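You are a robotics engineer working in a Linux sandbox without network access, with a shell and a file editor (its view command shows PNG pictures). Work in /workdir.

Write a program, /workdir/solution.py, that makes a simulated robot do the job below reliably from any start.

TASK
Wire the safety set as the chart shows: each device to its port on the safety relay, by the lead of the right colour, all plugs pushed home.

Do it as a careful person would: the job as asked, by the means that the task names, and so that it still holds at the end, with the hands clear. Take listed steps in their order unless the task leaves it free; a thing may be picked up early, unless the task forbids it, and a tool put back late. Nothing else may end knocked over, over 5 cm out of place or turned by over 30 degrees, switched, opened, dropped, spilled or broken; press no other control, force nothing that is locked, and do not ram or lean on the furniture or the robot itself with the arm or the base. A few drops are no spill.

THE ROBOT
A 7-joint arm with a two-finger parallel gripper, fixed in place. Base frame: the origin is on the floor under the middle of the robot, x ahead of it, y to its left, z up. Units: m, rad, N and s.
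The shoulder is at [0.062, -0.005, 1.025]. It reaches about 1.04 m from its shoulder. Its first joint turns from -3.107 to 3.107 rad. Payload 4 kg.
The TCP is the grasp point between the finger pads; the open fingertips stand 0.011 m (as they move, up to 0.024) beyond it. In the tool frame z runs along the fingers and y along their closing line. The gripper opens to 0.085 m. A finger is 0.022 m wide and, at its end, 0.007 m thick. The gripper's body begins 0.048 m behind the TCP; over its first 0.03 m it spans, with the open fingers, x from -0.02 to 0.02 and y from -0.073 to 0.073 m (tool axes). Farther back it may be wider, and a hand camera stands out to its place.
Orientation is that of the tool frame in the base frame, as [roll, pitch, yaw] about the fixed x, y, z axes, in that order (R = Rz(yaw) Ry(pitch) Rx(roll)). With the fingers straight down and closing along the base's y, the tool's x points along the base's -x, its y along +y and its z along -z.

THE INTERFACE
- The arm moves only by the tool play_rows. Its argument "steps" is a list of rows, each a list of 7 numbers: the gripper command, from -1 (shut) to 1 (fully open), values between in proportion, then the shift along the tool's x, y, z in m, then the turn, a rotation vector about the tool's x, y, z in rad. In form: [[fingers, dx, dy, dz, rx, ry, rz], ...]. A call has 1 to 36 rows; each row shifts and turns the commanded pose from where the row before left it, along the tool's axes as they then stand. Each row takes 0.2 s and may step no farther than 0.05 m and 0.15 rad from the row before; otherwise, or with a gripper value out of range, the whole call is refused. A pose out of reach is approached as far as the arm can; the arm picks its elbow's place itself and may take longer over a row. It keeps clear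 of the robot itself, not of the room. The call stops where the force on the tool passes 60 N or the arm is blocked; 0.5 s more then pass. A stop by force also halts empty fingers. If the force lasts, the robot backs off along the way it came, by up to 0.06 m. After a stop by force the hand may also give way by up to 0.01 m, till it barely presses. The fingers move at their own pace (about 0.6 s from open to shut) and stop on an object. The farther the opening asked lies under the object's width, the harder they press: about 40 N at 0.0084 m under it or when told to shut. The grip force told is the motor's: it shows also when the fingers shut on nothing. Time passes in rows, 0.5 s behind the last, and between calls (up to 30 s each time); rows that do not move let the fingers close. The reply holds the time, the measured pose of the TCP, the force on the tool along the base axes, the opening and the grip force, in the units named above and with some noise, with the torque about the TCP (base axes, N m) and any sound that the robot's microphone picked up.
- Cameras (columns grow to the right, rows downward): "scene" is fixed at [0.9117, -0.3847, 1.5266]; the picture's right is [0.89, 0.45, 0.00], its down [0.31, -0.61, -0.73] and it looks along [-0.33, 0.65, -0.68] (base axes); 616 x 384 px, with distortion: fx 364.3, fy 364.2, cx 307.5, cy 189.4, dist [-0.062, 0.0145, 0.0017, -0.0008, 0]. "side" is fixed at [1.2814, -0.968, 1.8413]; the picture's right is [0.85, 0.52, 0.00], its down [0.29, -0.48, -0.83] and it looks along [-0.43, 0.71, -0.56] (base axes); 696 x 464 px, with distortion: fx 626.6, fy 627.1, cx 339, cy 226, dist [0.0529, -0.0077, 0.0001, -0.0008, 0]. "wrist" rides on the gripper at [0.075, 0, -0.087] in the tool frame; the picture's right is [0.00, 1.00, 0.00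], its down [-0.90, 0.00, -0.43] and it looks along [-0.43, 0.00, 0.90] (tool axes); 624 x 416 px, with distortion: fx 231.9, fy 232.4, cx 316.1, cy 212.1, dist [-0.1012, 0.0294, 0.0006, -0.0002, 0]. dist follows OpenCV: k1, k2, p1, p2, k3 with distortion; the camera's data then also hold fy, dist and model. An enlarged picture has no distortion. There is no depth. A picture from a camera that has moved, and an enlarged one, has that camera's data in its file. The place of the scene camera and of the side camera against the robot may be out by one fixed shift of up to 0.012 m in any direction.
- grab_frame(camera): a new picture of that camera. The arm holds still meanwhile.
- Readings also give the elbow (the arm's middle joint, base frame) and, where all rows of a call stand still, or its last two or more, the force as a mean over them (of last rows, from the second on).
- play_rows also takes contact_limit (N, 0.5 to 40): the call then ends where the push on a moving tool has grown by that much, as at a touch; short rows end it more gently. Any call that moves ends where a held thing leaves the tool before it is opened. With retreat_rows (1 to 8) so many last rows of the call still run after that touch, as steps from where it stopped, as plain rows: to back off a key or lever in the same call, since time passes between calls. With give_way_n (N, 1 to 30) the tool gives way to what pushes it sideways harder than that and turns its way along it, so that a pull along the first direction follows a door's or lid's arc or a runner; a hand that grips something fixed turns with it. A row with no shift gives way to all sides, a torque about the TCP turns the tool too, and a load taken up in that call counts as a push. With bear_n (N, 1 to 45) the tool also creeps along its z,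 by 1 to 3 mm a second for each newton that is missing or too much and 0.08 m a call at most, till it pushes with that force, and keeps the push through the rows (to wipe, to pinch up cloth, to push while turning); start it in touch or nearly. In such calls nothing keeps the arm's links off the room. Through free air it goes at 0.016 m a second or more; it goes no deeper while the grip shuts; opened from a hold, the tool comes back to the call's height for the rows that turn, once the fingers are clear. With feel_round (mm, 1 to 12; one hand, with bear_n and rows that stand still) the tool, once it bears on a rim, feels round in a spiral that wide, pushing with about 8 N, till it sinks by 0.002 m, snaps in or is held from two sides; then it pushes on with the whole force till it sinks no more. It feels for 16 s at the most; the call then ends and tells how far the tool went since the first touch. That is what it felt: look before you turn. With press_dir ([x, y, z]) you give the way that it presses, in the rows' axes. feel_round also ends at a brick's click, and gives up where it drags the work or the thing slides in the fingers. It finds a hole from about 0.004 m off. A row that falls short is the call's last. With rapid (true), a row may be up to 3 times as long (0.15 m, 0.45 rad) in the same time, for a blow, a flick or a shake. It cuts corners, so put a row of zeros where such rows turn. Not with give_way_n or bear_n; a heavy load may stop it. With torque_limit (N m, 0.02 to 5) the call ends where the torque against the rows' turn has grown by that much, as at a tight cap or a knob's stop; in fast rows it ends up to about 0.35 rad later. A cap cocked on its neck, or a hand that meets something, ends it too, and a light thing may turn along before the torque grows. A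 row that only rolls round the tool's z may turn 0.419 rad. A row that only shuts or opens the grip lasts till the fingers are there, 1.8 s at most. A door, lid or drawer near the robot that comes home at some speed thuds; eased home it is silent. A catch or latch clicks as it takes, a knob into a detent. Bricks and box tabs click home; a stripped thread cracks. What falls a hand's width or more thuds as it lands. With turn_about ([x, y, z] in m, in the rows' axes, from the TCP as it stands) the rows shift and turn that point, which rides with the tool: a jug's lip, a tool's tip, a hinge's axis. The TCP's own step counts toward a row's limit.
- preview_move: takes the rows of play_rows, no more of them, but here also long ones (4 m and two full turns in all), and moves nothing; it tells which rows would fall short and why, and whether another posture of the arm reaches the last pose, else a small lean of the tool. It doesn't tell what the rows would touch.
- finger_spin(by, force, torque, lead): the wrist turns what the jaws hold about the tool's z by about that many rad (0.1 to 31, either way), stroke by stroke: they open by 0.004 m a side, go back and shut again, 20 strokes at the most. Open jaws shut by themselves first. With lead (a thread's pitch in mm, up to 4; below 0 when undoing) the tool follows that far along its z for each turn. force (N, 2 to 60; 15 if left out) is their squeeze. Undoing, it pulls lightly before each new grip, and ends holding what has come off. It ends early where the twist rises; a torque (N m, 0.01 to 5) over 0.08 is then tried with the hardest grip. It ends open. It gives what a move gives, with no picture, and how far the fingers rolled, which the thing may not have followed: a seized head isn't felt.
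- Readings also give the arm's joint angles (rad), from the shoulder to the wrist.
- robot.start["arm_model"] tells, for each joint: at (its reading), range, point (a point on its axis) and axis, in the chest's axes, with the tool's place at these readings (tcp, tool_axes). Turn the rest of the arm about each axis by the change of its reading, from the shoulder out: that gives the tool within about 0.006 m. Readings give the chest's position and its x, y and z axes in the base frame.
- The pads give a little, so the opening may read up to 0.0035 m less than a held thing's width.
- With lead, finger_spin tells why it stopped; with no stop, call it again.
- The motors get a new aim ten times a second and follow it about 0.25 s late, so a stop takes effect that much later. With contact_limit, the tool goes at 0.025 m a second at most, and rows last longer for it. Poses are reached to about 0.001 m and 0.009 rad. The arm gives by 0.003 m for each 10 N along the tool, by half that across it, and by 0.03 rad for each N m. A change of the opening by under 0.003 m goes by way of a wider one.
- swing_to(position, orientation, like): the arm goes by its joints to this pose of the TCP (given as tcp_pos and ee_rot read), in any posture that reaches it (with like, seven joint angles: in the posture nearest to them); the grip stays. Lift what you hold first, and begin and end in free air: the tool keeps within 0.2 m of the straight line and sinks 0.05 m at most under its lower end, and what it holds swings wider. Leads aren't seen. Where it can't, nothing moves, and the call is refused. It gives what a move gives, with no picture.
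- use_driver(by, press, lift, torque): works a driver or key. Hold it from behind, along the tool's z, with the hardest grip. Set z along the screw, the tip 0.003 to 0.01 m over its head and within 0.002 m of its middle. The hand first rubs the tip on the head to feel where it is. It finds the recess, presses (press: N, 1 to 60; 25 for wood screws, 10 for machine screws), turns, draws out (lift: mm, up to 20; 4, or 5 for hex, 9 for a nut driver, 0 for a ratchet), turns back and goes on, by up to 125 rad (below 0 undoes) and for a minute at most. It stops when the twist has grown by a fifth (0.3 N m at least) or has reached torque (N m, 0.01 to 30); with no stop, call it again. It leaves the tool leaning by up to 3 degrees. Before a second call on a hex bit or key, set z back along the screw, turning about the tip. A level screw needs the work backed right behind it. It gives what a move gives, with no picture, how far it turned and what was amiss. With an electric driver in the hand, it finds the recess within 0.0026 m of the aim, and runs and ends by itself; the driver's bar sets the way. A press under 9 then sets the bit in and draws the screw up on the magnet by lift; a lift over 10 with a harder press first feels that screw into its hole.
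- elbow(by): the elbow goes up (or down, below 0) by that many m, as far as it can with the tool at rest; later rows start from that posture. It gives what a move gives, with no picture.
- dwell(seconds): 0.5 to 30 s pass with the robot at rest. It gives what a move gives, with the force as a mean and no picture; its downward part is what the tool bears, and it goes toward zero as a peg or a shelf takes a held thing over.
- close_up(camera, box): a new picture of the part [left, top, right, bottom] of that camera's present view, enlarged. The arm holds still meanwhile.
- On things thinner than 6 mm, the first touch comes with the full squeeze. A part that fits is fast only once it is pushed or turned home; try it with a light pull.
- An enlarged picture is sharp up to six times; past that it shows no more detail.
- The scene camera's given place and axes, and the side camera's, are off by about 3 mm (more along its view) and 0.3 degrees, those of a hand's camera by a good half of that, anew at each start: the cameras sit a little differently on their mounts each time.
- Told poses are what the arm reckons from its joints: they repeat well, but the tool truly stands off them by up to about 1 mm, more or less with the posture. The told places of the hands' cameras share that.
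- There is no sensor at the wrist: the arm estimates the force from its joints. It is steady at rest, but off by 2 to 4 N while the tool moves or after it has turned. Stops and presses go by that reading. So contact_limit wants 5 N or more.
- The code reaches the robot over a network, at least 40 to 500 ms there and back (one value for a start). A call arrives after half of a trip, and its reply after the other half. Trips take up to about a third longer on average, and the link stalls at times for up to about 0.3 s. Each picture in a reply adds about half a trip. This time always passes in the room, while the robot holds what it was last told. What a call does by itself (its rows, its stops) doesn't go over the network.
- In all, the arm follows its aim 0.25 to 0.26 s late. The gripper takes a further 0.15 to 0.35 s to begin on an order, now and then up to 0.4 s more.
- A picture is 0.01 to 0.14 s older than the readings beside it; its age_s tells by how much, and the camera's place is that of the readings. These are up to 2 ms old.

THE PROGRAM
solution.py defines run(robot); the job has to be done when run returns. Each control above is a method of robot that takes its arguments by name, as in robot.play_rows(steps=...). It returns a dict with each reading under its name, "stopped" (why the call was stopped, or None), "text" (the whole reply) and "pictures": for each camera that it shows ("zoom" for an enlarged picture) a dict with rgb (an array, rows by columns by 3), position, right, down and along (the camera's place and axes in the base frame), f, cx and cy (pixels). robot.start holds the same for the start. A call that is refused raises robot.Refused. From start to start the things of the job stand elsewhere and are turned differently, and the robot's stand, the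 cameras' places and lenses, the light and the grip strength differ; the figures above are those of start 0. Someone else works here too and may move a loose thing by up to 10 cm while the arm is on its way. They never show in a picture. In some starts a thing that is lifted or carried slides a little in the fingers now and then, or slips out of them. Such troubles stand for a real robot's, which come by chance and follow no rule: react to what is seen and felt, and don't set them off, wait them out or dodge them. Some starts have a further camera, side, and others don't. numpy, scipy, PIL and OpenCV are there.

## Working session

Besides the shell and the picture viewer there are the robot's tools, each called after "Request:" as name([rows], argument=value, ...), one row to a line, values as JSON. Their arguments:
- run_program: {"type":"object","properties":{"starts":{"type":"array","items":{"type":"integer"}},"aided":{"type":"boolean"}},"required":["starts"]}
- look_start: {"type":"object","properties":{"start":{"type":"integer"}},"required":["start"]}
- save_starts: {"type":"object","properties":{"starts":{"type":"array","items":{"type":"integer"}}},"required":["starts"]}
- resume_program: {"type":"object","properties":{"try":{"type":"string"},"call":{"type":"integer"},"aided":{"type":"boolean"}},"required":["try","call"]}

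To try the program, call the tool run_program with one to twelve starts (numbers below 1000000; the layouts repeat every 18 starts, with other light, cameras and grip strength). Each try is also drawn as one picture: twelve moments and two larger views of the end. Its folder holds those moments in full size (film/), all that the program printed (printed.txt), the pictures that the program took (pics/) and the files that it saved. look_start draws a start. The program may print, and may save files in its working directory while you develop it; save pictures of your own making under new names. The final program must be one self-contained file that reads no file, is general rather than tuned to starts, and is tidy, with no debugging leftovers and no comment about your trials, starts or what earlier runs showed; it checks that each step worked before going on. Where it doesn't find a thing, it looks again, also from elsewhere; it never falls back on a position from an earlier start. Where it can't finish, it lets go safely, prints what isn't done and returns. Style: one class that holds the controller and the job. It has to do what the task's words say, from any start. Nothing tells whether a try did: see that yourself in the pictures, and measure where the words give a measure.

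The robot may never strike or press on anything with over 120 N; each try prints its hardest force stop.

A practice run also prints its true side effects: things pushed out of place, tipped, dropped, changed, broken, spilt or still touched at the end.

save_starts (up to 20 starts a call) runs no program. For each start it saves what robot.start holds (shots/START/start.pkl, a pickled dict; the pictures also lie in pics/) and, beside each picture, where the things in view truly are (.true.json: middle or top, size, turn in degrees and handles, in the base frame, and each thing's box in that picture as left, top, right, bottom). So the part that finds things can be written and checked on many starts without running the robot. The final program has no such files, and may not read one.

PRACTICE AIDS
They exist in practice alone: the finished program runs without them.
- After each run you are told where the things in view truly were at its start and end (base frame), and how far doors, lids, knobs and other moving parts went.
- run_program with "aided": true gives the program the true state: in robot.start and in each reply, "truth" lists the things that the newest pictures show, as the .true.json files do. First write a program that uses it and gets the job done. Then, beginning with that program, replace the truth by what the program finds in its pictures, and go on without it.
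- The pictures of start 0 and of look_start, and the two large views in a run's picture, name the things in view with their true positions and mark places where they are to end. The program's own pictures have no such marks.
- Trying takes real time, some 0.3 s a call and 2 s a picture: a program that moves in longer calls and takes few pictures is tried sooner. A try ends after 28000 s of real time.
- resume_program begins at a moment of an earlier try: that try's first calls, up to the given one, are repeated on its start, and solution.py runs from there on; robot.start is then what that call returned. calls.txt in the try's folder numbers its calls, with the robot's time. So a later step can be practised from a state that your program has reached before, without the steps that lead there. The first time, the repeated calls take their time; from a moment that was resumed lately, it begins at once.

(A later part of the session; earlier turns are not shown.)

```bash
cd /workdir && cat src/62_find.py src/64_grip.py
```

```text
    # ------------------------------------------------------------ finding the rack

    def find_rack(self):
        """Puts the working frame on the rack."""
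        top = USUAL_BENCH_HEIGHT + RACK_TOP
        shoulder = self.shoulder()
        seen = [relay_outline(self.view(p, name), top) for name, p in self.start["pictures"].items()]
        bearings = [self.bearing(outline[0]) for outline in seen if outline] + [0.0, 0.8, -0.8]
        position, axes = self.tool()
        self.play([(position + max(0.0, top + 0.28 - position[2]) * UP, axes)])
        self.flip_wrist(bearings[0])
        for bearing in bearings:
            self.go(self.pose(shoulder * [1, 1, 0] + 0.40 * heading(bearing) + (top + 0.28) * UP, bearing))
            outline = relay_outline(self.look(), top)
            if outline and self.frame_from_relay(outline) and self.frame_from_sockets([(0.0, 0.0, 0.42)], False):
                return
            self.slide([0, 0, top + 0.28 - self.origin[2] - self.tool()[0][2]])
            self.shift_frame(-self.origin @ self.axes, -np.arctan2(self.axes[1, 0], self.axes[0, 0]))
        raise RuntimeError("the safety relay was not found")

    def frame_from_relay(self, outline):
        """Looks down on the relay, whose known length tells its height."""
        middle, _, along = outline
        facing = along + (np.pi / 2 if np.sin(self.bearing(middle) - along) > 0 else -np.pi / 2)
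        self.go(self.pose(middle + 0.02 * heading(facing) + 0.26 * UP, facing))
        view = self.look()
        outline = relay_outline(view, middle[2])
        if not outline:
            return False
        middle, length, along = outline
        middle = view["eye"] + (middle - view["eye"]) * RELAY_LENGTH / length
        facing += wrap(2 * (along + np.pi / 2 - facing)) / 2
        self.shift_frame(middle - RELAY_DEPTH / 2 * heading(facing) - RACK_TOP * UP, facing)
        return True

    def frame_from_sockets(self, outlooks, height_known):
        """Refines the frame on the sockets as seen from each (y, yaw, tilt), and keeps the pictures."""
        views = [(y, self.look_at_face(y, yaw, tilt)) for y, yaw, tilt in outlooks]
        sightings = [(view, at, find_socket(view, at, 0.014))
                     for y, view in views for at in PORT_Y + DEVICE_Y if abs(at - y) < 0.1]
        sightings = [sighting for sighting in sightings if sighting[2] is not None]
        if len(sightings) < 2 * len(outlooks) + 1:
            return False
        shift, turn, mount_shift, misses = fit_rack(sightings, height_known)
        self.log('rack', len(sightings), np.round(shift * 1000, 1), round(turn, 4), 'mount', np.round(mount_shift * 1000, 1), np.round(misses * 1000, 1))  # DEV
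        if np.median(misses) > 0.0015:
            return False
        self.shift_frame(shift, turn)
        self.mount_error += mount_shift
        for _, view in views:
            view["eye"] = (view["eye"] + view["tool_axes"] @ mount_shift - shift) @ turn_z(turn)
            view["axes"] = view["axes"] @ turn_z(turn)
        self.face_views = {y: view for (y, view), (_, _, tilt) in zip(views, outlooks) if tilt}
        return True

    def look_at_face(self, y, yaw=0.0, tilt=0.42):
        """A picture of the sockets round y."""
        self.go(self.pose([-0.03, y, 0.14] if tilt else [-0.05, y, 0.11], yaw, tilt), still=2)
        return self.look_closely([[0, y + dy, SOCKET_Z + dz] for dy in (-0.115, 0.115) for dz in (-0.03, 0.03)])

    def feel_bench(self):
        """Touches a bare spot of the bench, and puts the frame at its height."""
        self.look_over([-0.12, 0.0])
        nearness = nearness_map(self.in_sight.values())
        spots = [self.pose([x, y, FINGERTIP], 0.0)
                 for x in np.arange(-0.06, -0.2, -0.02) for y in np.arange(-0.14, 0.15, 0.02)]
        spot = min(filter(self.reaches, spots), key=lambda spot: max(map_at(nearness, spot), 0.2))
        self.opening = 0.0
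        self.travel(spot + [0, 0, 0.014, 0, 0, 0])
        if self.slide([0, 0, -0.028], step=0.0015, contact_limit=6):
            raise RuntimeError("the bench was not felt")
        self.log('touch', self.tool()[0][2] - FINGERTIP)  # DEV
        self.shift_frame((self.tool()[0][2] - FINGERTIP) * UP)
        self.slide([0, 0, 0.11 - FINGERTIP])

    def calibrate(self):
        """Settles the frame and the hand camera's place by touch and by views from several sides."""
        self.feel_bench()
        self.opening = FULL_OPENING
        outlooks = ((0.0, 0.0, 0.0), (0.03, -1.1, 0.0), (0.16, 0.0, 0.42),
                    (0.0, 0.0, 0.42), (-0.20, 0.0, 0.42), (-0.03, 1.1, 0.0))
        if not any(self.frame_from_sockets(outlooks, True) for _ in range(2)):
            raise RuntimeError("the sockets were not found")

    def find_wiring(self):
        """Reads the chart: for each colour, the y of its port and of its device."""
        for y, z in ((0.0, 0.36), (-0.15, 0.38), (0.15, 0.38)):
            self.travel(self.pose([0.05, y, z], 0.0, 0.65))
            pose, fit = find_chart(self.look())
            if fit > 0.5:
                view = self.look_closely(on_chart(pose, np.array([-0.22, 0.2] * 2), np.repeat([0.0, 0.24], 2)))
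                self.chart = find_chart(view, pose)[0]
                wires = read_chart(view, self.chart, self.face_views)
                self.log('chart', pose, fit, self.chart, wires)  # DEV
                if wires:
                    return {colour: (port, device) for colour, port, device in wires}
        raise RuntimeError("the chart could not be read")

    # ------------------------------------------------------------ keeping track of the leads

    def solids(self):
        """The corners of everything that stands on the bench."""
        plugs = [(BOOT_END - NUT_END, 0, y - NUT_RADIUS, y + NUT_RADIUS, SOCKET_Z + NUT_RADIUS) for y in self.seated]
        chart = [] if self.chart is None else [chart_corners(self.chart)]
        return [box_corners(box) for box in (*RACK_BOXES, *plugs)] + chart

    def filled(self, colour):
        return [y for y in self.sockets[colour] if y in self.seated]

    def loose_leads(self):
        """The leads that have been seen and are not plugged in anywhere."""
        return [colour for colour in self.maps if not self.filled(colour)]

    def ends(self, colour):
        """A lead's sockets, the filled one first."""
        return sorted(self.sockets[colour], key=lambda y: y not in self.seated)

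    def is_home(self, y):
        return self.seated.get(y, np.inf) < HOME_OUT

    def place(self, colour):
        """Where a lead was last seen or put."""
        return middle_of(self.maps[colour]) if colour in self.maps else np.array(SEARCH_SPOTS[0])

    def note(self, colour, corners):
        """Notes the area in which a lead should now be lying."""
        self.maps[colour] = blank_map()
        fill(self.maps[colour], np.clip(np.asarray(corners)[:, :2], BENCH[::2], np.subtract(BENCH[1::2], 0.001)))

    def nearness(self, colour):
        return nearness_map(self.maps[other] for other in self.maps if other != colour)

    def look_over(self, spot):
        """Surveys the leads from above a spot of the bench, or from as near to it as the arm reaches."""
        yaw, foot = self.bearing(spot), np.array([*spot[:2], SAFE_Z])
        for back in np.arange(0.06, 0.6, 0.02):
            tilt = max(0.0, np.arctan2(back, 0.38) - 0.2)
            pose = self.pose(foot - (back - 0.075 * np.cos(tilt) - 0.087 * np.sin(tilt)) * heading(yaw), yaw, tilt)
            if self.distance(pose) < 0.5 or self.reaches(pose):
                break
        self.travel(pose)
        return self.survey(spot)

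    def survey(self, spot):
        """Maps the leads in sight; keeps and returns the maps of those sought at the spot or seen whole."""
        self.in_sight, self.speeds, kept = lead_maps(self.look(), self.solids()), {}, {}
        for colour, lead_map in self.in_sight.items():
            sought = colour not in self.maps or np.linalg.norm(self.place(colour) - spot) < 0.1
            whole = lead_map.sum() > 2500 and np.linalg.norm(middle_of(lead_map) - spot) < 0.3
            if whole or sought and lead_map.sum() > 400:
                self.maps[colour] = kept[colour] = lead_map
        return kept

    def watch(self, spot):
        """Surveys twice from above a spot, to tell which loose leads are sliding and how fast; returns those seen."""
        before, then = self.look_over(spot), self.reading["t"]
        self.reading = self.robot.dwell(seconds=0.5)
        self.survey(spot)
        seen = [colour for colour in before if self.in_sight[colour].sum() > 400]
        for colour in seen:
            if not self.filled(colour):
                shift = shift_between(before[colour], self.in_sight[colour])
                if np.linalg.norm(shift) > 0.0025:
                    self.speeds[colour] = shift / (self.reading["t"] - then)
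        self.log('watch', self.dumps, self.reading["t"], np.round(spot, 2), list(before), self.speeds or '')  # DEV
        return seen

    def sliding_lead(self):
        """Checks on the loose leads, first where the hand last took hold; returns one that is sliding away, if any."""
        unchecked = [colour for colour in self.sockets if not self.filled(colour)]
        while unchecked:
            unchecked.sort(key=lambda colour: np.linalg.norm(self.place(colour) - self.last_pick))
            seen = self.watch(self.place(unchecked[0]))
            unchecked = [colour for colour in unchecked[1:] if colour not in seen]
            if self.speeds:
                return max(self.speeds, key=lambda colour: self.distance(self.place(colour) + 30 * self.speeds[colour]))
        return None

    def find_lead(self, colour):
        """Brings a lead into sight, from a new side after each setback; returns whether it was found."""
        aside = min(self.setbacks[colour], 2) * 0.04 * heading(2.4 * self.setbacks[colour])[:2]
        if colour in self.speeds or colour in self.watch(self.place(colour) + aside):
            return True
        self.maps.pop(colour, None)
        return any(colour in self.look_over(spot) for spot in SEARCH_SPOTS) and colour in self.watch(self.place(colour))

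    # ------------------------------------------------------------ gripping a lead

    def grip_pose(self, grip):
        """The tool pose that takes the grip's part with the fingertips just above the bench."""
        part = grip.part
        pose = self.pose(part[:3], part[3], grip.tilt) + [0, 0, 0, 0, *grip.roll * heading(part[3] + np.pi / 2)[:2]]
        axes = tool_axes(*pose[3:])
        dip = np.abs(axes[2, :2]) @ [PAD_HALF_WIDTH, grip.opening / 2 + FINGER_THICKNESS]
        pose[:3] -= max(HOLD_DEPTH, FINGERTIP + (0.95 * part[2] - grip.floor - dip) / axes[2, 2]) * axes[:, 2]
        return pose

    def fits(self, grip, heights):
        """Whether the arm reaches the grip, with the hand clear of all that stands on the bench on its way down."""
        pose = self.grip_pose(grip)
        if not self.reaches(pose) or abs(pose[3] - self.middle_yaw(pose)) > ROLL_RANGE:
            return False
        hand, above = hand_points(grip.opening), self.leaned(pose + [0, 0, SAFE_Z - pose[2], 0, 0, 0])
        way = [*np.linspace(pose, above, 9)[:5]]
        if grip.tail > 0:
            way.append(pose - [*STROKES[1] * heading(pose[3]), 0, 0, 0])
        hands = (at[:3] + hand @ tool_axes(*at[3:]).T for at in way)
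        return all(np.all(points[:, 2] > map_at(heights, points) - 0.002) for points in hands)

    def best_grip(self, options, margins):
        """The cheapest of the (cost, grip) options that fits and hasn't failed twice; or None."""
        for margin in margins:
            heights = height_map(self.solids(), margin)
            for _, grip in sorted(options, key=lambda option: option[0]):
                failures = sum(np.linalg.norm(grip.part[:2] - bad) < 0.012 for bad in self.bad_grips)
                if failures < 2 and self.fits(grip, heights):
                    return grip
        return None

    def find_grip(self, colour):
        """The best grip on a free plug of the lead or, failing that, on its cable; or None."""
        if not self.find_lead(colour):
            return None
        maps = {lead: moved(self.in_sight[lead], REACH_TIME * self.speeds.get(lead, 0)) for lead in HUES}
        own = maps.pop(colour)
        others, plugs, middle = clutter_map(maps.values()), find_plugs(own), middle_of(own)
        if self.filled(colour):
            y = self.filled(colour)[0]
            holds = cable_holds(tethered_trail(own, y), own, others, PLUG_OPENING)
            holds = [hold for hold in holds if not leads_to_socket(hold[1], y)]
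            options = [*plug_grips(plugs, own, others), *shallow_grips(plugs), *reeling_grips(holds, middle)]
            return self.best_grip(options, [0.004])
        sliding = colour in self.speeds
        holds = list(cable_holds(loose_trail(own, plugs), own, others, CATCHING_OPENING if sliding else PLUG_OPENING))
        options = [(cost + 0.6, grip) for cost, grip in reeling_grips(holds, middle)]
        options += [] if sliding else plug_grips(plugs, own, others)
        landings = {curl: self.best_landing(colour, curl)[0] for curl in {round(grip.curl, 1) for _, grip in options}}
        options = [(cost + landings[round(grip.curl, 1)], grip) for cost, grip in options]
        options += [(cost + 4, grip) for cost, grip in carrying_grips(holds, middle)]
        options = [(cost + 0.2 * self.distance(grip.part), grip) for cost, grip in options]
        firm = [(cost, grip) for cost, grip in options if abs(grip.tilt) < FIRM_TILT]
        return self.best_grip(firm, [0.018] * sliding + [0.007, 0.003]) or self.best_grip(options, [0.005])

    def sight_part(self, colour, grip):
        """Where the grip's part will be when the fingers shut, by a look from close by; or None."""
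        part, slide = grip.part, GRIP_TIME * self.speeds.get(colour, np.zeros(2))
        ring = (0.06 if grip.tail else 0.045) * np.array([heading(angle) for angle in range(6)])
        view = self.look_closely(part[:3] - [*slide, 0] + ring)
        found = (find_cable if grip.tail else find_plugs)(moved(lead_maps(view, self.solids())[colour], slide))
        seen = min(found, key=lambda seen: np.linalg.norm(seen[:2] - part[:2]), default=None)
        if seen is None or np.linalg.norm(seen[:2] - part[:2]) > (0.025 if grip.tail else 0.012):
            self.log('  not there', self.dumps, seen)  # DEV
            return None
        if grip.tail:
            across = np.array([*heading(seen[3] + np.pi / 2), 0, 0])
            return part + across * (across @ (seen - part))
        seen, fit = fit_plug(view, colour, seen, np.array([0.005, 0.005, 0.005, 0.1, 0.1]))
        self.log('  fit', self.dumps, seen, round(fit, 2))  # DEV
        if fit < 0.5 or abs(wrap(seen[3] - part[3])) > 0.4 or abs(seen[4]) > 0.6:
            return None
        return np.array([*(seen[:2] - 0.0005 * heading(seen[3])[:2]), max(seen[2] - 0.001, PLUG_Z), *seen[3:]])

    def pick(self, colour, grip):
        """Takes a planned grip; returns whether the fingers hold the lead."""
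        self.log('pick', self.reading["t"], colour, grip.part[:4], *np.round(grip[1:], 3))  # DEV
        self.opening, self.last_pick = grip.opening, grip.part[:2]
        self.bad_grips.append(grip.part[:2])
        seen = self.sight_part(colour, grip) if self.travel(self.grip_pose(grip) + [0, 0, 0.04, 0, 0, 0]) else None
        if seen is None:
            return False
        pose = self.grip_pose(grip._replace(part=seen))
        self.hold = Hold(np.linalg.norm(pose[:3] - seen[:3]), grip.tilt, grip.tail, grip.lie)
        if self.go(pose + [0, 0, 0.018, 0, 0, 0]) and self.go(pose, step=0.005, contact_limit=10):
            self.set_fingers(0.0)
            reeled = grip.tail > 0 and self.reel_in(colour, grip.opening)
            if reeled or (self.holds_any() if self.hold.tail else self.holds_plug()):
                return True
        self.log('  missed', self.reading["finger_gap"])  # DEV
        self.set_fingers(grip.opening)
        self.slide([0, 0, 0.05])
        return False

    def sight_held(self, colour):
        """The pose of the plug in the fingers (None if it isn't made out), and the picture that shows it."""
        (position, axes), (depth, tilt, _, _) = self.tool(), self.hold
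        guess = np.array([*position + depth * axes[:, 2], self.present_pose()[3], np.arcsin(-axes[2, 0]) - tilt])
        ahead = np.array([*heading(guess[3]), 0, 0])
        view = self.look_closely([(guess + shift * ahead)[:3] for shift in (-0.035, 0.062)])
        plug, fit, spread = None, 0.6, np.array([0.006, 0.006, 0.0006, 0.03, 0.015])
        for shift in (0.0, 0.004, -0.004, 0.008, -0.008, 0.012, 0.016, 0.020, -0.012, -0.017):
            found = fit_plug(view, colour, guess + shift * ahead, spread, held=True)
            plug, fit = max((plug, fit), found, key=lambda option: option[1])
            if fit > 0.9:
                break
        self.log('  held', self.dumps, None if plug is None else np.round(np.r_[(plug - guess)[:3] @ turn_z(guess[3]), (plug - guess)[3:]] * 1000, 1), round(fit, 2), 'socket')  # DEV
        return plug, view

    def stroke(self, opening, length):
        """Draws the held lead back by a length and takes hold where the fingers were; returns whether it could."""
        axes = self.tool()[1]
        ahead, up = length * heading(self.present_pose()[3]) @ axes, 0.002 * UP @ axes
        still = np.zeros(3)
        draw, shut = [(0.0, (up - ahead) / 2)] * 2, [(0.0, still)] * 3
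        rows = [*draw, (opening, still), (opening, ahead - up), (opening, still), *shut]
        return self.send([[gap, *shift, 0, 0, 0] for gap, shift in rows])

    def reel_in(self, colour, opening):
        """Draws the held lead through the fingers; returns whether they got to the plug's middle.

        The strokes get longer, as a lead may slip back a good part of each.
        """
        most = int(1.2 * self.hold.tail / STROKES[0]) + 4
        for done in range(most + 4):
            if done: self.log('  stroke', self.reading["finger_gap"])  # DEV
            if not self.holds_any():
                break
            on_plug = self.reading["finger_gap"] > PLUG_GAPS[0]
            length, position, left = np.interp(done, (0, 3), STROKES), self.tool()[0], done < most + 3 * on_plug
            if on_plug:
                self.hold = Hold((position[2] - PLUG_Z) / np.cos(self.hold.tilt), self.hold.tilt)
                plug = self.sight_held(colour)[0]
                position = position + self.hold.depth * self.tool()[1][:, 2]
                length = STROKES[0] / 2 if plug is None else (plug[:3] - position) @ heading(plug[3])
                if -0.004 < length < (0.007 if left else 0.010):
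                    return True
            if not (left and self.stroke(opening, length)):
                break
        return False

    def regrip(self, colour):
        """Sets the held plug down and takes it anew, upright, without letting it out from between the fingers."""
        floor = self.present_pose() * [1, 1, 0, 1, 0, 0] + [0, 0, FINGERTIP + 0.0005, 0, 0, 0]
        self.log('  regrip')  # DEV
        self.go(floor, step=0.005, contact_limit=8)
        self.set_fingers(PLUG_OPENING)
        if not self.go(floor, step=0.005, contact_limit=8):
            return False
        self.set_fingers(0.0)
        self.hold = Hold()
        return self.reel_in(colour, PLUG_OPENING)

    def holds_plug(self):
        return not self.hold.tail and PLUG_GAPS[0] < self.reading["finger_gap"] < PLUG_GAPS[1]

    def holds_any(self):
        return self.opening == 0.0 and EMPTY_GAP < self.reading["finger_gap"] < PLUG_GAPS[1]
```

```bash
cd /workdir && cat src/66_wire.py src/90_dev.py src/95_job.py src/05_dev.py
```

```text
    # ------------------------------------------------------------ laying a lead out

    def lift_clear(self):
        """Lifts the held lead straight up till it hangs free, and carries it round the rack's end to the front."""
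        here = self.present_pose()
        x, y = here[:2] - max(0.0, self.distance(here) - 0.78) * heading(self.bearing(here))[:2]
        way = [here + [0, 0, max(0.0, SAFE_Z - here[2]), 0, 0, 0], np.array([max(x, -0.14), y, HANG_Z, *here[3:]])]
        if x > -0.05:
            y = y if x < -0.02 else max(y, 0.33) if y > 0 else min(y, -0.40)
            way += [np.array([x, y, HANG_Z, *here[3:]]), np.array([LANDING_X, y, HANG_Z, *here[3:]])]
        return self.go(*way, gently=True) and self.holds_any()

    def lay_out(self, finish, yaw, end=None):
        """Lets the hanging lead's end down and draws it towards yaw up to the finish, so that it trails and lies still.

        The fingers then go on to the pose end, or down to the bench.
        """
        self.set_elbow()
        drop = LEAD_DROP - abs(self.hold.tail)
        foot = self.pose([*finish[:2], 0.0], yaw + np.pi - self.hold.lie, self.hold.tilt)
        way = [foot + [*drop * (along - 1) * heading(yaw)[:2], drop * height, 0, 0, 0] for along, height in LAYING_PATH]
        above = np.array([*way[0][:2], HANG_Z, *way[0][3:]])
        in_front = np.array([min(above[0], LANDING_X), *above[1:]])
        return (self.go(in_front, above, way[0], step=0.045, gently=True, still=3)
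                and self.go(*way[1:], foot + [0, 0, 0.05, 0, 0, 0] if end is None else end, step=0.025, gently=True))

    def let_go(self, colour):
        """Opens the fingers, on the bench if they hold something, and rises."""
        here = self.present_pose()
        if self.holds_any():
            self.slide([0, 0, min(0.0, 0.03 - here[2])], step=0.005, contact_limit=8)
        elif here[2] > 0.03:
            self.log('  lost', self.reading["t"], here[:3])  # DEV
            self.note(colour, [here])
        self.set_fingers(PLUG_OPENING)
        self.slide([0, 0, 0.05], step=0.02)

    def park(self, colour):
        """Lays the held lead out where it has room to splay, to curl up and to slide on, away from the bench's edge."""
        if not self.lift_clear():
            return False
        self.hold = self.hold._replace(tilt=0.0)
        nearness = self.nearness(colour)
        crowded, heights = height_map(self.solids(), 0.025), height_map(self.solids(), 0.015)
        length, options = LEAD_DROP - abs(self.hold.tail), []
        splay = length * (np.array([-0.5, 0.5]) - 0.2 * self.curls[colour])
        yaws = np.linspace(-0.5, 0.5, 17) * np.pi
        for x, y, yaw in product(np.arange(-0.14, 0.05, 0.02), np.arange(-0.52, 0.47, 0.03), yaws):
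            strip = around([x, y], yaw, np.linspace(-0.01, length, 20), [-0.03, 0.0, 0.03])
            end, run_out = around([x, y], yaw, [length, length + 0.2], [0.0])
            if not map_at(crowded, [*strip, *np.linspace([LANDING_X, end[1]], end, 8)]).any():
                fan = around([x, y], yaw, np.linspace(-0.02, length + 0.02, 6), np.linspace(*splay, 5))
                cost = map_at(nearness, strip).max() + map_at(nearness, fan).mean()
                cost += 2 * np.mean(map_at(crowded, fan) > 0) + 20 * overhang(fan, 0.04) + 3 * overhang(run_out, 0.04)
                cost += self.distance(end) + self.distance(run_out)
                cost += max(0.0, abs(wrap(yaw - self.middle_yaw([*end, FINGERTIP]))) - 1.7)
                options.append((cost, np.array([x, y, PLUG_Z, yaw - self.hold.lie, 0.0]), yaw, strip))
        for cost, part, yaw, strip in sorted(options, key=lambda option: option[0]):
            if self.fits(Grip(part, PLUG_OPENING), heights):
                self.log('park', self.reading["t"], colour, part[:2], round(yaw, 2), round(cost, 2))  # DEV
                self.note(colour, strip)
                return self.lay_out(part, yaw + np.pi)
        return False

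    def lay_aside(self, colour):
        """Brings the held plug of a lead whose other end is in over a bare spot of the bench."""
        first, second = self.ends(colour)
        nearness, (x, y, _, *turn) = self.nearness(colour), self.present_pose()
        spots = [self.pose([BOOT_END - NUT_END, first, LOW_Z] + (length - self.hold.tail) * heading(yaw), yaw)
                 for length, yaw in product((0.28, 0.25, 0.22), np.sign(second - first) * np.linspace(1.7, 2.2, 8))]
        costs = [map_at(nearness, spot) + 3 * abs(spot[0] - LANDING_X) + 2 * (not self.reaches(spot)) for spot in spots]
        spot = spots[np.argmin(costs)]
        self.log('  aside', spot[:2])  # DEV
        return self.go(np.array([min(x, -0.05), y, LOW_Z, *turn]), spot, spot - [0, 0, 0.045, 0, 0, 0], step=0.015)

    def best_landing(self, colour, curl):
        """The way to start on a lead that leaves its free plug the most room: (cost, x, socket's y, side).

        Laid out to the side that it curls to, the lead rolls its free plug up to the rack; else off the bench's edge.
        A loose lead beside which it comes down may start to slide.
        """
        nearness, options = self.nearness(colour), []
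        by_loose = nearness_map(self.maps[other] for other in self.loose_leads() if other != colour)
        for first, second in (self.sockets[colour], self.sockets[colour][::-1]):
            side = np.sign(second - first)
            for x in LANDING_X + np.arange(-0.04, 0.011, 0.01):
                line = [[x, first + side * at] for at in LAID_LENGTH + np.arange(-0.03, 0.17, 0.01)]
                near = map_at(nearness, line)
                cost = 0.7 * near[:7].max() + 0.3 * near.max() + 0.7 * map_at(by_loose, line).max()
                cost += 3 * abs(x - LANDING_X) + 0.45 * self.landings[first] + max(0.0, -curl * side)
                options.append((cost, x, first, side))
        return min(options)

    # ------------------------------------------------------------ plugging in

    def plug_pose(self, place):
        """The tool pose that holds the plug at a place, level and pointing at the rack."""
        depth, tilt, _, _ = self.hold
        return self.pose(place - depth * heading(0.0, tilt - np.pi / 2), 0.0, tilt)

    def aim(self, colour, y, dither):
        """Lines the held plug up with the socket at y; returns the hand's x for the plug to be home, or None."""
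        self.go(self.plug_pose([-PIN_END - 0.016, y, SOCKET_Z]), step=0.015)
        plug, view = self.sight_held(colour) if self.holds_plug() else (None, None)
        if plug is None:
            return None
        socket, pixel = np.array([0.0, y, SOCKET_Z]), find_socket(view, y, 0.004)
        if pixel is not None:
            socket = (socket + on_plane(view, pixel, socket, heading(0))) / 2
        position, axes = self.tool()
        level = Rotation.from_euler("zy", [-plug[3], plug[4]]).as_matrix()
        home, axes = socket + [-NUT_END, 0, dither] + level @ (position - plug[:3]), level @ axes
        hand = home + hand_points(2 * PLUG_RADIUS) @ axes.T
        if abs(plug[4]) > 0.3 or np.any(hand[:, 2] < map_at(height_map(self.solids(), 0.002), hand)):
            return None
        return home[0] if all(self.play([(home - [PIN_END - NUT_END + 0.004, 0, 0], axes)]) for _ in range(2)) else None

    def push(self, home):
        """Pushes the held plug on towards the hand's x of home; returns whether it clicked in.

        A plug that sticks on the way is let settle in its socket and pushed once more, harder.
        """
        self.heard.discard("snap")
        for beyond, again in ((0.006, True), (0.009, False)):
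            sprung = self.slide([home + beyond - self.tool()[0][0], 0, 0], step=0.002, contact_limit=22)
            clicked, short = "snap" in self.heard, home - self.tool()[0][0]
            self.log('  push', 'c', 'y', 'short', round(short * 1000, 1), clicked)  # DEV
            if clicked or not again or not -0.003 < short < LODGED_OUT:
                return clicked or -0.003 < short < 0.0005
            self.slide([-sprung * (short + beyond), 0, 0], step=0.004)
            self.set_fingers(SOCKET_OPENING)
            self.set_fingers(0.0)

    def plug_in(self, colour, y):
        """Pushes the held plug home in the socket at y and lets go of it; returns False if it is still to be let go."""
        self.set_elbow()
        for dither in (0.0, 0.001, -0.001):
            home = self.aim(colour, y, dither)
            if home is None:
                return False
            if self.push(home):
                self.set_fingers(SOCKET_OPENING)
                self.slide([0, 0, LOW_Z - self.tool()[0][2]], step=0.01)
                self.inspect(self.look_closely([[-0.06, y, SOCKET_Z], [0.015, y, SOCKET_Z]]), colour, y)
                return True
            self.slide([home - 0.025 - self.tool()[0][0], 0, 0], step=0.004)
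        return False

    def inspect(self, view, colour, y):
        """Notes how far the plug of that colour stands out of the socket at y, after a second look if it isn't home."""
        out = plug_standout(view, colour, y)
        if out > HOME_OUT:
            self.log('  doubt', self.dumps, colour, y, round(out * 1000, 1))  # DEV
            out = min(out, plug_standout(self.look_at_face(y - 0.03 * np.sign(y)), colour, y))
        self.log('  standout', self.dumps, colour, y, round(out * 1000, 1))  # DEV
        self.seated.pop(y, None)
        if np.isfinite(out):
            self.seated[y] = out

    def pull_out(self, colour, y):
        """Takes hold of the plug in the socket at y and draws it out."""
        pose = self.pose([-NUT_END - self.seated[y], y, SOCKET_Z + HOLD_DEPTH], 0.0)
        self.opening, self.hold = SOCKET_OPENING, Hold()
        self.log('pull out', self.reading["t"], y)  # DEV
        if self.travel(pose + [0, 0, 0.03, 0, 0, 0]) and self.go(pose, step=0.005, contact_limit=10):
            self.set_fingers(0.0)
            if self.holds_plug() and self.slide([-0.025, 0, 0], step=0.004):
                del self.seated[y]
                self.heard.discard("pop")
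                return True
        self.set_fingers(SOCKET_OPENING)
        self.slide([0, 0, max(0.0, LOW_Z - self.tool()[0][2])], step=0.01)
        self.inspect(self.look_at_face(y), colour, y)
        return False

    # ------------------------------------------------------------ the job

    def connect_first(self, colour):
        """Lays the held lead out along the rack and plugs its held end in; returns whether that worked."""
        _, x, y, side = self.best_landing(colour, self.curls[colour])
        if not self.lift_clear():
            return False
        self.log('first', self.reading["t"], colour, round(x, 2), y, side, round(_, 2))  # DEV
        self.landings[y] += 1
        self.note(colour, [[-0.04, y], [x, y], [x, y + side * LAID_LENGTH]])
        return self.lay_out([x, y], -side * np.pi / 2, self.plug_pose([-0.06, y, 0.078])) and self.plug_in(colour, y)

    def connect_second(self, colour):
        """Plugs in the held end of a lead whose other end is in; returns whether that worked."""
        first, second = self.ends(colour)
        self.log('second', self.reading["t"], colour, second)  # DEV
        x, y, _, *turn = self.present_pose()
        way = [np.array([at, y, LOW_Z, *turn]) for at in (x, min(x, -0.06))]
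        self.note(colour, [[x, y] for x in (0.0, -ARCH_DEPTH) for y in (first, second)])
        return self.go(*way, self.plug_pose([-0.06, second, 0.078]), step=0.015) and self.plug_in(colour, second)

    def connect(self, colour):
        """Plugs the held lead in, taking it anew on the bench where the hold on it is not fit for that."""
        tethered = self.filled(colour)
        plug_in, lay_down = (self.connect_second, self.lay_aside) if tethered else (self.connect_first, self.park)
        for tries_left in (2, 1, 0):
            if self.holds_plug() and plug_in(colour):
                return
            if not (self.holds_any() and lay_down(colour) and tries_left and self.holds_plug() and self.regrip(colour)):
                break
        self.let_go(colour)

    def advance(self, colour):
        """Takes hold of a lead and tries to bring one more of its plugs home."""
        filled = self.filled(colour)
        loose = [y for y in filled if not self.is_home(y)]
        grip = None if loose or filled and len(self.bad_grips) > 2 else self.find_grip(colour)
        self.log('grip', self.reading["t"], colour, bool(grip))  # DEV
        if self.pick(colour, grip) if grip else filled and self.pull_out(colour, (loose + filled)[0]):
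            if self.holds_plug() or not filled:
                self.bad_grips.clear()
            if grip and not filled:
                self.curls[colour] = grip.curl
            self.connect(colour)
        self.speeds = {}

    def urge(self, colour):
        """How much there is to be said for going on with a lead now."""
        turns = -6 * (self.setbacks[colour] // 3)
        if self.filled(colour):
            return turns + 4
        # A lead that lies before the rack, or has no room to spare beyond the others' sockets, comes early.
        (port, device), nearness = self.sockets[colour], nearness_map([self.maps.get(colour, blank_map())])
        early = 2.7 * (abs(self.place(colour)[1]) < 0.18) - 10 * (abs(port + np.sign(device - port) * LAID_LENGTH) - 0.25)
        # Lifting a lead may set one that it touches sliding, and that had better be the nearer of the two.
        out = self.distance(self.place(colour))
        farther = [other for other in self.loose_leads() if self.distance(self.place(other)) > out]
        stirs = any(nearness[self.maps[other] > 0].max() > 0.5 for other in farther)
        return turns + early - 0.3 * stirs - self.best_landing(colour, 0)[0]

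    def plugs_home(self, colour):
        return sum(map(self.is_home, self.sockets[colour]))

    def unfinished(self):
        return [colour for colour in self.sockets if self.plugs_home(colour) < 2]

    def inspect_all(self):
        for middle in (0.177, 0.0, -0.21):
            self.travel(self.pose([-0.03, middle, 0.2], 0.0))
            self.opening = FULL_OPENING
            view = self.look_at_face(middle)
            for colour, sockets in self.sockets.items():
                for y in sockets:
                    if abs(y - middle) < 0.08:
                        self.inspect(view, colour, y)

    def wire_up(self):
        """Works on the leads till a last look shows every plug home."""
        self.opening, self.maps = PLUG_OPENING, {}
        for spot in SEARCH_SPOTS[:3]:
            self.look_over(spot)
        for _ in range(MOST_STEPS):
            self.truth()  # DEV
            colour = self.sliding_lead() or max(self.unfinished(), key=self.urge)
            self.log('STEP', self.reading["t"], colour, {c: round(self.urge(c), 2) for c in self.unfinished()} if 0 else '')  # DEV
            before = self.plugs_home(colour)
            self.advance(colour)
            self.setbacks[colour] += self.plugs_home(colour) <= before
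            if self.reading["finger_gap"] < EMPTY_GAP:
                raise RuntimeError("the fingers no longer open")
            if "pop" in self.heard or not self.unfinished():
                self.heard.clear()
                self.inspect_all()
                if not self.unfinished():
                    return

    dumps = 0
    def dump(self, view, tag=''):
        import pickle
        self.dumps += 1
        v = dict(view, rgb=np.clip(view['rgb'] * 240, 0, 255).astype(np.uint8), origin=self.origin, frame=self.axes, shoulder=self.shoulder(), t=self.reading['t'], seated=dict(self.seated), chart=self.chart)
        v['rgb'] = cv2.imencode('.png', v['rgb'])[1]
        pickle.dump(v, open(f'v{self.dumps:03d}.pkl', 'wb'))

    def trace(self, aim=None):
        import pickle
        L = self.reading
        if L['t'] > DEV_LIMIT: raise KeyboardInterrupt('dev limit')
        p, R = self.tool()
        extra = [l[:170] for l in L['text'].split('\n') if l.split(':')[0] not in ('t', 'truth', 'tcp_pos', 'ee_rot', 'force', 'ft_torque', 'finger_gap', 'grip_force', 'joint angles', 'elbow', 'chest position', 'chest axes', "joints allow a turn about the tool's z of", 'mean force')]
        self.log('  .', self.dumps, L['t'], np.round(p, 4), 'err', None if aim is None else np.round(1000 * (p - aim), 1), 'ang', np.round(self.present_pose()[3:], 3), 'F', np.round(np.array(L['force']) @ self.axes, 1), 'gap', L['finger_gap'], 'J', np.round(L['joint angles'], 1), *extra)
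        with open('states.pkl', 'ab') as f:
            pickle.dump((L['t'], {k: (tuple(v) if k == 'hold' else v) for k, v in self.__dict__.items() if k not in ('robot', 'start', 'lens', 'reading', 'face_views', 'in_sight', 'maps')}), f)
        if not hasattr(self, 'saved'):
            self.saved = True
            pickle.dump(dict(self.start), open('start.pkl', 'wb'))

    def log(self, *a):
        np.set_printoptions(precision=4, suppress=True, linewidth=250)
        with open('log.txt', 'a') as f: print(*a, file=f)

    def truth(self):
        if not self.start.get('truth'): return
        reply = self.robot.grab_frame(camera='scene')
        self.view(reply['pictures']['scene'], 'scene')
        T = reply.get('truth') or []
        T = T['things'] if isinstance(T, dict) else T
        self.log('T', self.dumps, self.reading['t'], *[t['name'][0] + '%.2f,%.2f' % tuple(((np.array(t['centre']) - self.origin) @ self.axes)[:2]) for t in T if t['name'].endswith(' plug')])

    def run(self):
        try:
            self.find_rack()
            self.calibrate()
            self.sockets = self.find_wiring()
            self.wire_up()
        except (RuntimeError, self.robot.Refused) as error:
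            print("Stopped:", error)
        except BaseException as error:  # DEV
            import traceback; self.log(traceback.format_exc()[-900:])  # DEV
            return print("dev stop", repr(error)[:80], self.unfinished())  # DEV
        self.set_fingers(PLUG_OPENING)
        self.slide([0, 0, max(0.0, SAFE_Z - self.tool()[0][2])])
        self.truth()  # DEV
        self.log('END', self.reading["t"], self.unfinished(), dict(self.setbacks))  # DEV
        if not self.sockets:
            print("Nothing is wired.")
        elif self.unfinished():
            print("Not wired:", ", ".join(self.unfinished()))
        else:
            print("All leads are wired and pushed home.")


def run(robot):
    Wiring(robot).run()
def self_log(*a):
    np.set_printoptions(precision=4, suppress=True, linewidth=250)
    with open('log.txt', 'a') as f: print(*a, file=f)


DEV_LIMIT = 1600
```

View /workdir/runs/033_start260/film.png

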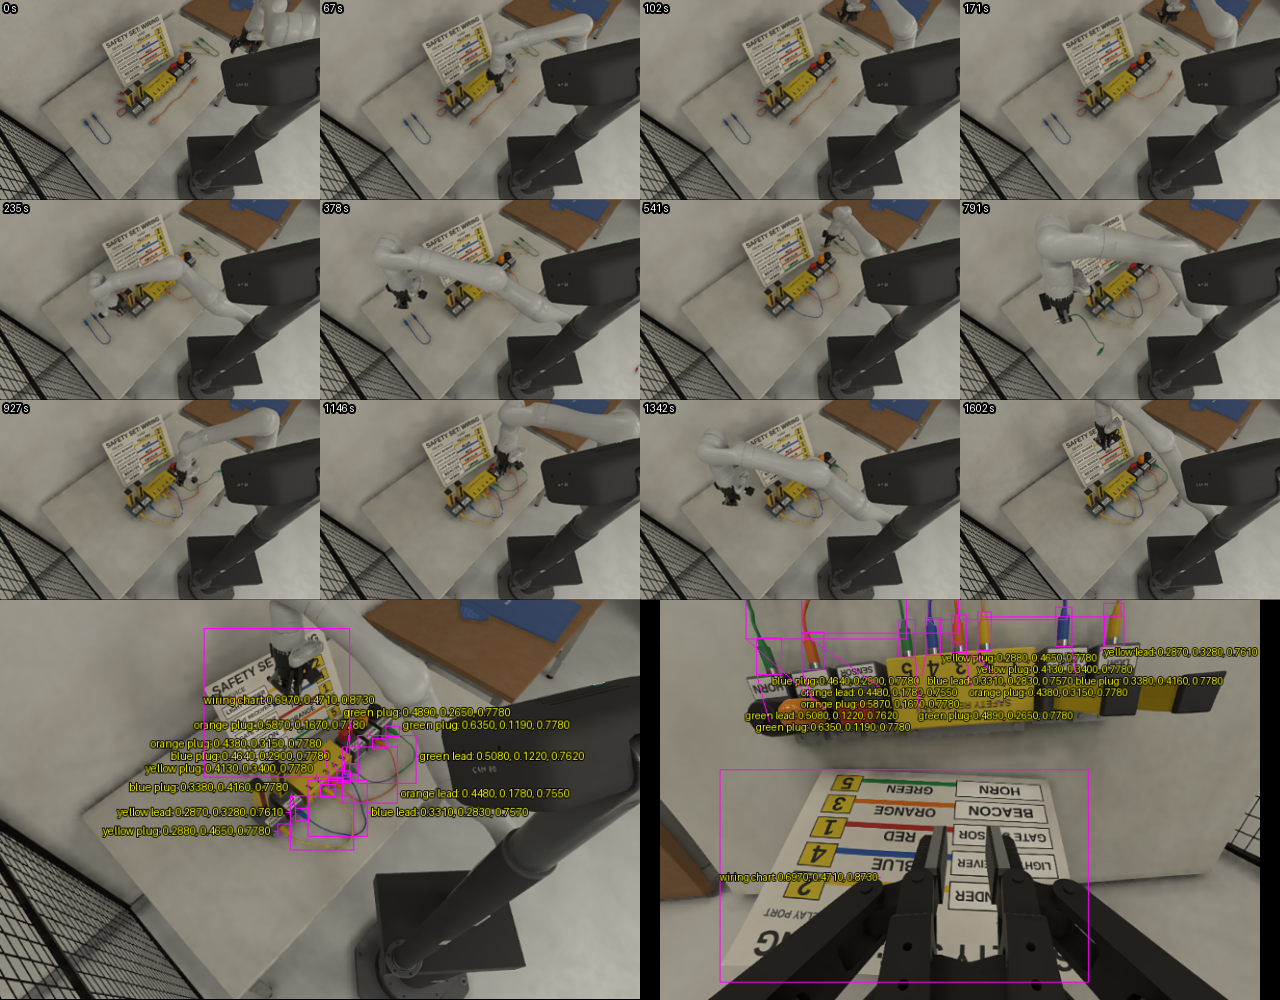

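```bash
cd /workdir && awk '/^pick .* red/{f=1} f{print} /^grip .* red False/{if(f) exit}' runs/033_start260/log.txt | cut -c1-230 | head -60; cat v2.py
```

```text
pick 227.1 red [0.0735 0.2751 0.0021 4.6613] 0.028 0.2 0.0 0.0 -0.192 0.0 -5.335
  . 44 233.1 [0.0731 0.2799 0.3095] err [-0.6  0.  -0.5] ang [-1.619  0.043 -0.179] F [ 4.3 -2.2  0.1] gap 0.0284 J [ 1.1  1.  -0.8  0.4 -2.3 -1.9 -2.2]
  . 44 235.4 [0.0743 0.2797 0.0655] err [ 0.6 -0.2 -0.3] ang [-1.624 -0.007 -0.196] F [ 4.2 -2.   0.4] gap 0.0284 J [ 1.   1.2 -0.8  0.9 -2.3 -1.4 -2.5]
  . 45 237.3 [0.0746 0.2805 0.0436] err [-0.2  0.6 -0.2] ang [-1.622 -0.013 -0.202] F [ 3.6 -1.8  0.4] gap 0.0284 J [ 1.   1.2 -0.8  0.9 -2.3 -1.4 -2.5]
  . 45 239.0 [0.0754 0.2798 0.0264] err [ 0.6 -0.1  0.6] ang [-1.622 -0.012 -0.202] F [ 0.5 -0.6  0.4] gap 0.0284 J [ 1.   1.2 -0.8  0.9 -2.3 -1.4 -2.5]
  . 45 240.8 [0.0754 0.2798 0.0265] err [0.  0.  0.1] ang [-1.622 -0.012 -0.202] F [ 0.1 -0.7 -0.9] gap 0.0027 J [ 1.   1.2 -0.8  0.9 -2.3 -1.4 -2.5]
  . 45 246.6 [-0.1014  0.3293  0.4489] err [-1.4 -0.7 -1.1] ang [-1.624  0.169 -0.072] F [ 0.8 -0.7 -1. ] gap 0.0027 J [ 1.1  0.5 -0.9  0.9 -2.5 -1.9 -2.6]
park 246.6 red [-0.1   0.11] 1.57 1.46
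  . 45 255.0 [-0.0993  0.3171  0.2044] err [ 0.7 -0.9  0.6] ang [ 0.62   0.003 -0.   ] F [-2.7  2.8 -1.4] gap 0.0027 J [ 0.7  0.9 -1.3  1.5 -2.3 -1.4 -0.7]
  . 45 259.7 [-0.0989  0.1104  0.0506] err [1.1 0.4 0.6] ang [ 0.628  0.003 -0.   ] F [-3.8  3.8 -0.1] gap 0.0027 J [ 0.2  1.  -1.2  1.9 -2.  -1.1 -0.6]
  . 45 261.6 [-0.099   0.1103  0.0295] err [-0.1 -0.1 -0.5] ang [ 0.629  0.003 -0.   ] F [ 1.1 -1.5  0.2] gap 0.0027 J [ 0.3  1.1 -1.2  1.9 -1.9 -1.1 -0.6]
  . 45 263.5 [-0.0989  0.1102  0.0296] err [ 0.1 -0.1  0.1] ang [ 0.629  0.003 -0.   ] F [ 0.3 -0.7 -0.7] gap 0.0276 J [ 0.3  1.1 -1.2  1.9 -1.9 -1.1 -0.6]
  . 45 265.0 [-0.0995  0.1098  0.0794] err [-0.6 -0.4 -0.2] ang [ 0.629  0.003 -0.   ] F [ 0.1 -0.8 -0.8] gap 0.0276 J [ 0.2  1.  -1.3  1.9 -2.1 -1.1 -0.5]
  . 45 266.9 [-0.0982  0.1105  0.3107] err [1.3 0.7 0.7] ang [0.629 0.003 0.003] F [-0.5 -1.3 -2. ] gap 0.0276 J [ 0.1  0.7 -1.6  1.5 -2.4 -1.6 -0.2]
  . 45 270.5 [0.0834 0.4033 0.3078] err [ 1.4 -2.2 -2.2] ang [0.546 0.125 0.077] F [ 1.1 -1.1 -1.5] gap 0.0276 J [ 1.2  1.1 -1.1  0.3 -2.1 -1.8 -0.2]
  . 45 272.0 [0.0828 0.404  0.3083] err None ang [0.546 0.127 0.078] F [ 1.  -1.7 -2.4] gap 0.0276 J [ 1.2  1.  -0.9  0.3 -2.3 -1.8 -0.1]
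  elbow 1.12 0.94
watch 47 274.1 [0.13 0.43] ['blue'] 
  . 47 277.6 [-0.0862  0.2138  0.3103] err [-0.1 -0.8  0.3] ang [ 0.385  0.002 -0.006] F [ 1.1 -1.  -2. ] gap 0.0276 J [ 0.5  0.6 -1.1  1.4 -2.6 -1.5 -0.4]
watch 49 279.6 [-0.1   0.21] [] 
  . 49 284.4 [ 0.0377 -0.3717  0.307 ] err [ 1.2  0.5 -3. ] ang [-0.649  0.16  -0.116] F [ 2.2 -3.2 -0.6] gap 0.0276 J [-0.1  0.9 -0.8  0.6 -2.5 -1.6 -0.2]
watch 51 286.4 [ 0.09 -0.41] ['yellow', 'green'] 
STEP 286.4 red 
  . 51 291.6 [-0.115   0.2429  0.3121] err [1.1 0.  2.1] ang [ 0.47  -0.005  0.001] F [ 1.3 -3.1 -1. ] gap 0.0276 J [ 0.6  0.5 -1.1  1.4 -2.7 -1.5 -0.4]
watch 53 293.7 [-0.13  0.24] [] 
  . 53 296.8 [0.0126 0.4085 0.3103] err [ 0.3 -0.1  0.3] ang [0.611 0.001 0.002] F [-0.7 -2.1 -0.9] gap 0.0276 J [ 1.2  1.  -0.9  0.4 -2.4 -1.9 -0.2]
  . 54 302.8 [-0.0249 -0.4147  0.3111] err [1.3 0.4 1.1] ang [-0.753  0.075 -0.075] F [ 1.6 -3.4 -0.6] gap 0.0276 J [-0.1  1.  -0.8  0.4 -2.5 -1.7 -0.2]
  . 55 306.9 [-0.1027 -0.0013  0.3102] err [2.4 0.4 0.2] ang [-0.116  0.005 -0.001] F [ 1.8 -2.3  0.7] gap 0.0276 J [-0.1  0.4 -1.1  1.5 -2.8 -1.4 -0.4]
  . 56 310.4 [0.1352 0.2111 0.3091] err [ 0.2  0.3 -0.9] ang [0.256 0.098 0.024] F [-1.8 -1.6 -0.8] gap 0.0276 J [ 0.9  1.  -0.9  0.4 -2.4 -1.8 -0.2]
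  . 57 315.4 [ 0.1067 -0.2443  0.3089] err [-0.5  0.4 -1.1] ang [-0.442  0.099 -0.038] F [ 1.1 -3.7  0.1] gap 0.0276 J [ 0.2  1.  -0.9  0.3 -2.4 -1.8 -0.1]
  . 58 318.6 [ 0.1342 -0.0007  0.3092] err [-0.7  0.3 -0.8] ang [-0.067 -0.    -0.006] F [ 2.1 -3.3 -0.3] gap 0.0276 J [ 0.6  1.  -0.9  0.3 -2.4 -1.9 -0.1]
grip 318.6 red False
# v2.py cols width run:start:k[r] ...
import sys
from dv import *
ims = []
for a in sys.argv[3:]:
    r, s, k = a.split(':')
    v = lv((int(r), int(s)), int(k.rstrip('r')))
    ims.append(bgr(v['rgb'], a) if k.endswith('r') else draw_map(v, [box_corners(b) for b in RACK_BOXES], f"{a} t{v['t']:.0f}", False))
show(ims, int(sys.argv[1]), int(sys.argv[2]) or None)
```

```bash
cd /workdir && python3 v2.py 3 460 33:260:44r 33:260:45r 33:260:46r 33:260:47r 33:260:48r 33:260:49r; ls runs/033_start260/film | head -30; grep -n "heard" runs/033_start260/log.txt | cut -c1-60,150-400 | head
```

```text
00_0s.png
01_67s.png
02_102s.png
03_171s.png
04_235s.png
05_378s.png
06_541s.png
07_791s.png
08_927s.png
09_1146s.png
10_1342s.png
11_1602s.png
60:  . 28 153.0 [-0.0235 -0.0011  0.0564] err [-6.  -0.3  1.0.9 -0.5] heard: snap
89:  . 37 204.1 [-0.0227 -0.2109  0.0546] err [-5.8  0.1  0.2 -1.2 -0.2] heard: snap
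177:  . 83 440.0 [-0.0258 -0.0372  0.0563] err [-5.8 -0.4 -0-0.6 -0.6] heard: snap
211:  . 94 502.0 [-0.022   0.1412  0.0551] err [-5.7  0.4  0.4 -1.  -0.8] heard: snap
246:  . 103 578.9 [-0.0253  0.0351  0.0592] err [-8.3 -0.5 - -0.7 -0.9] heard: snap
286:  . 114 650.4 [-0.0222  0.2111  0.0547] err [-6.1  0.2  2.3 -1.  -1. ] heard: snap
363:  . 130 818.4 [-0.0211 -0.073   0.0566] err [-5.8 -0.6  2.2 -1.  -0.5] heard: snap
380:  . 135 847.8 [-0.0468 -0.0731  0.0548] err [ 0.5 -0.5   -1.  -0.6] heard: pop
390:  . 136 875.7 [-0.0181 -0.2792  0.0582] err [-5.3 -0.2  2.3 -1.6  0.1] heard: snap
407:  . 141 906.8 [-0.0468 -0.2788  0.0548] err [-0.  -0.4   -1.1  0. ] heard: pop
```

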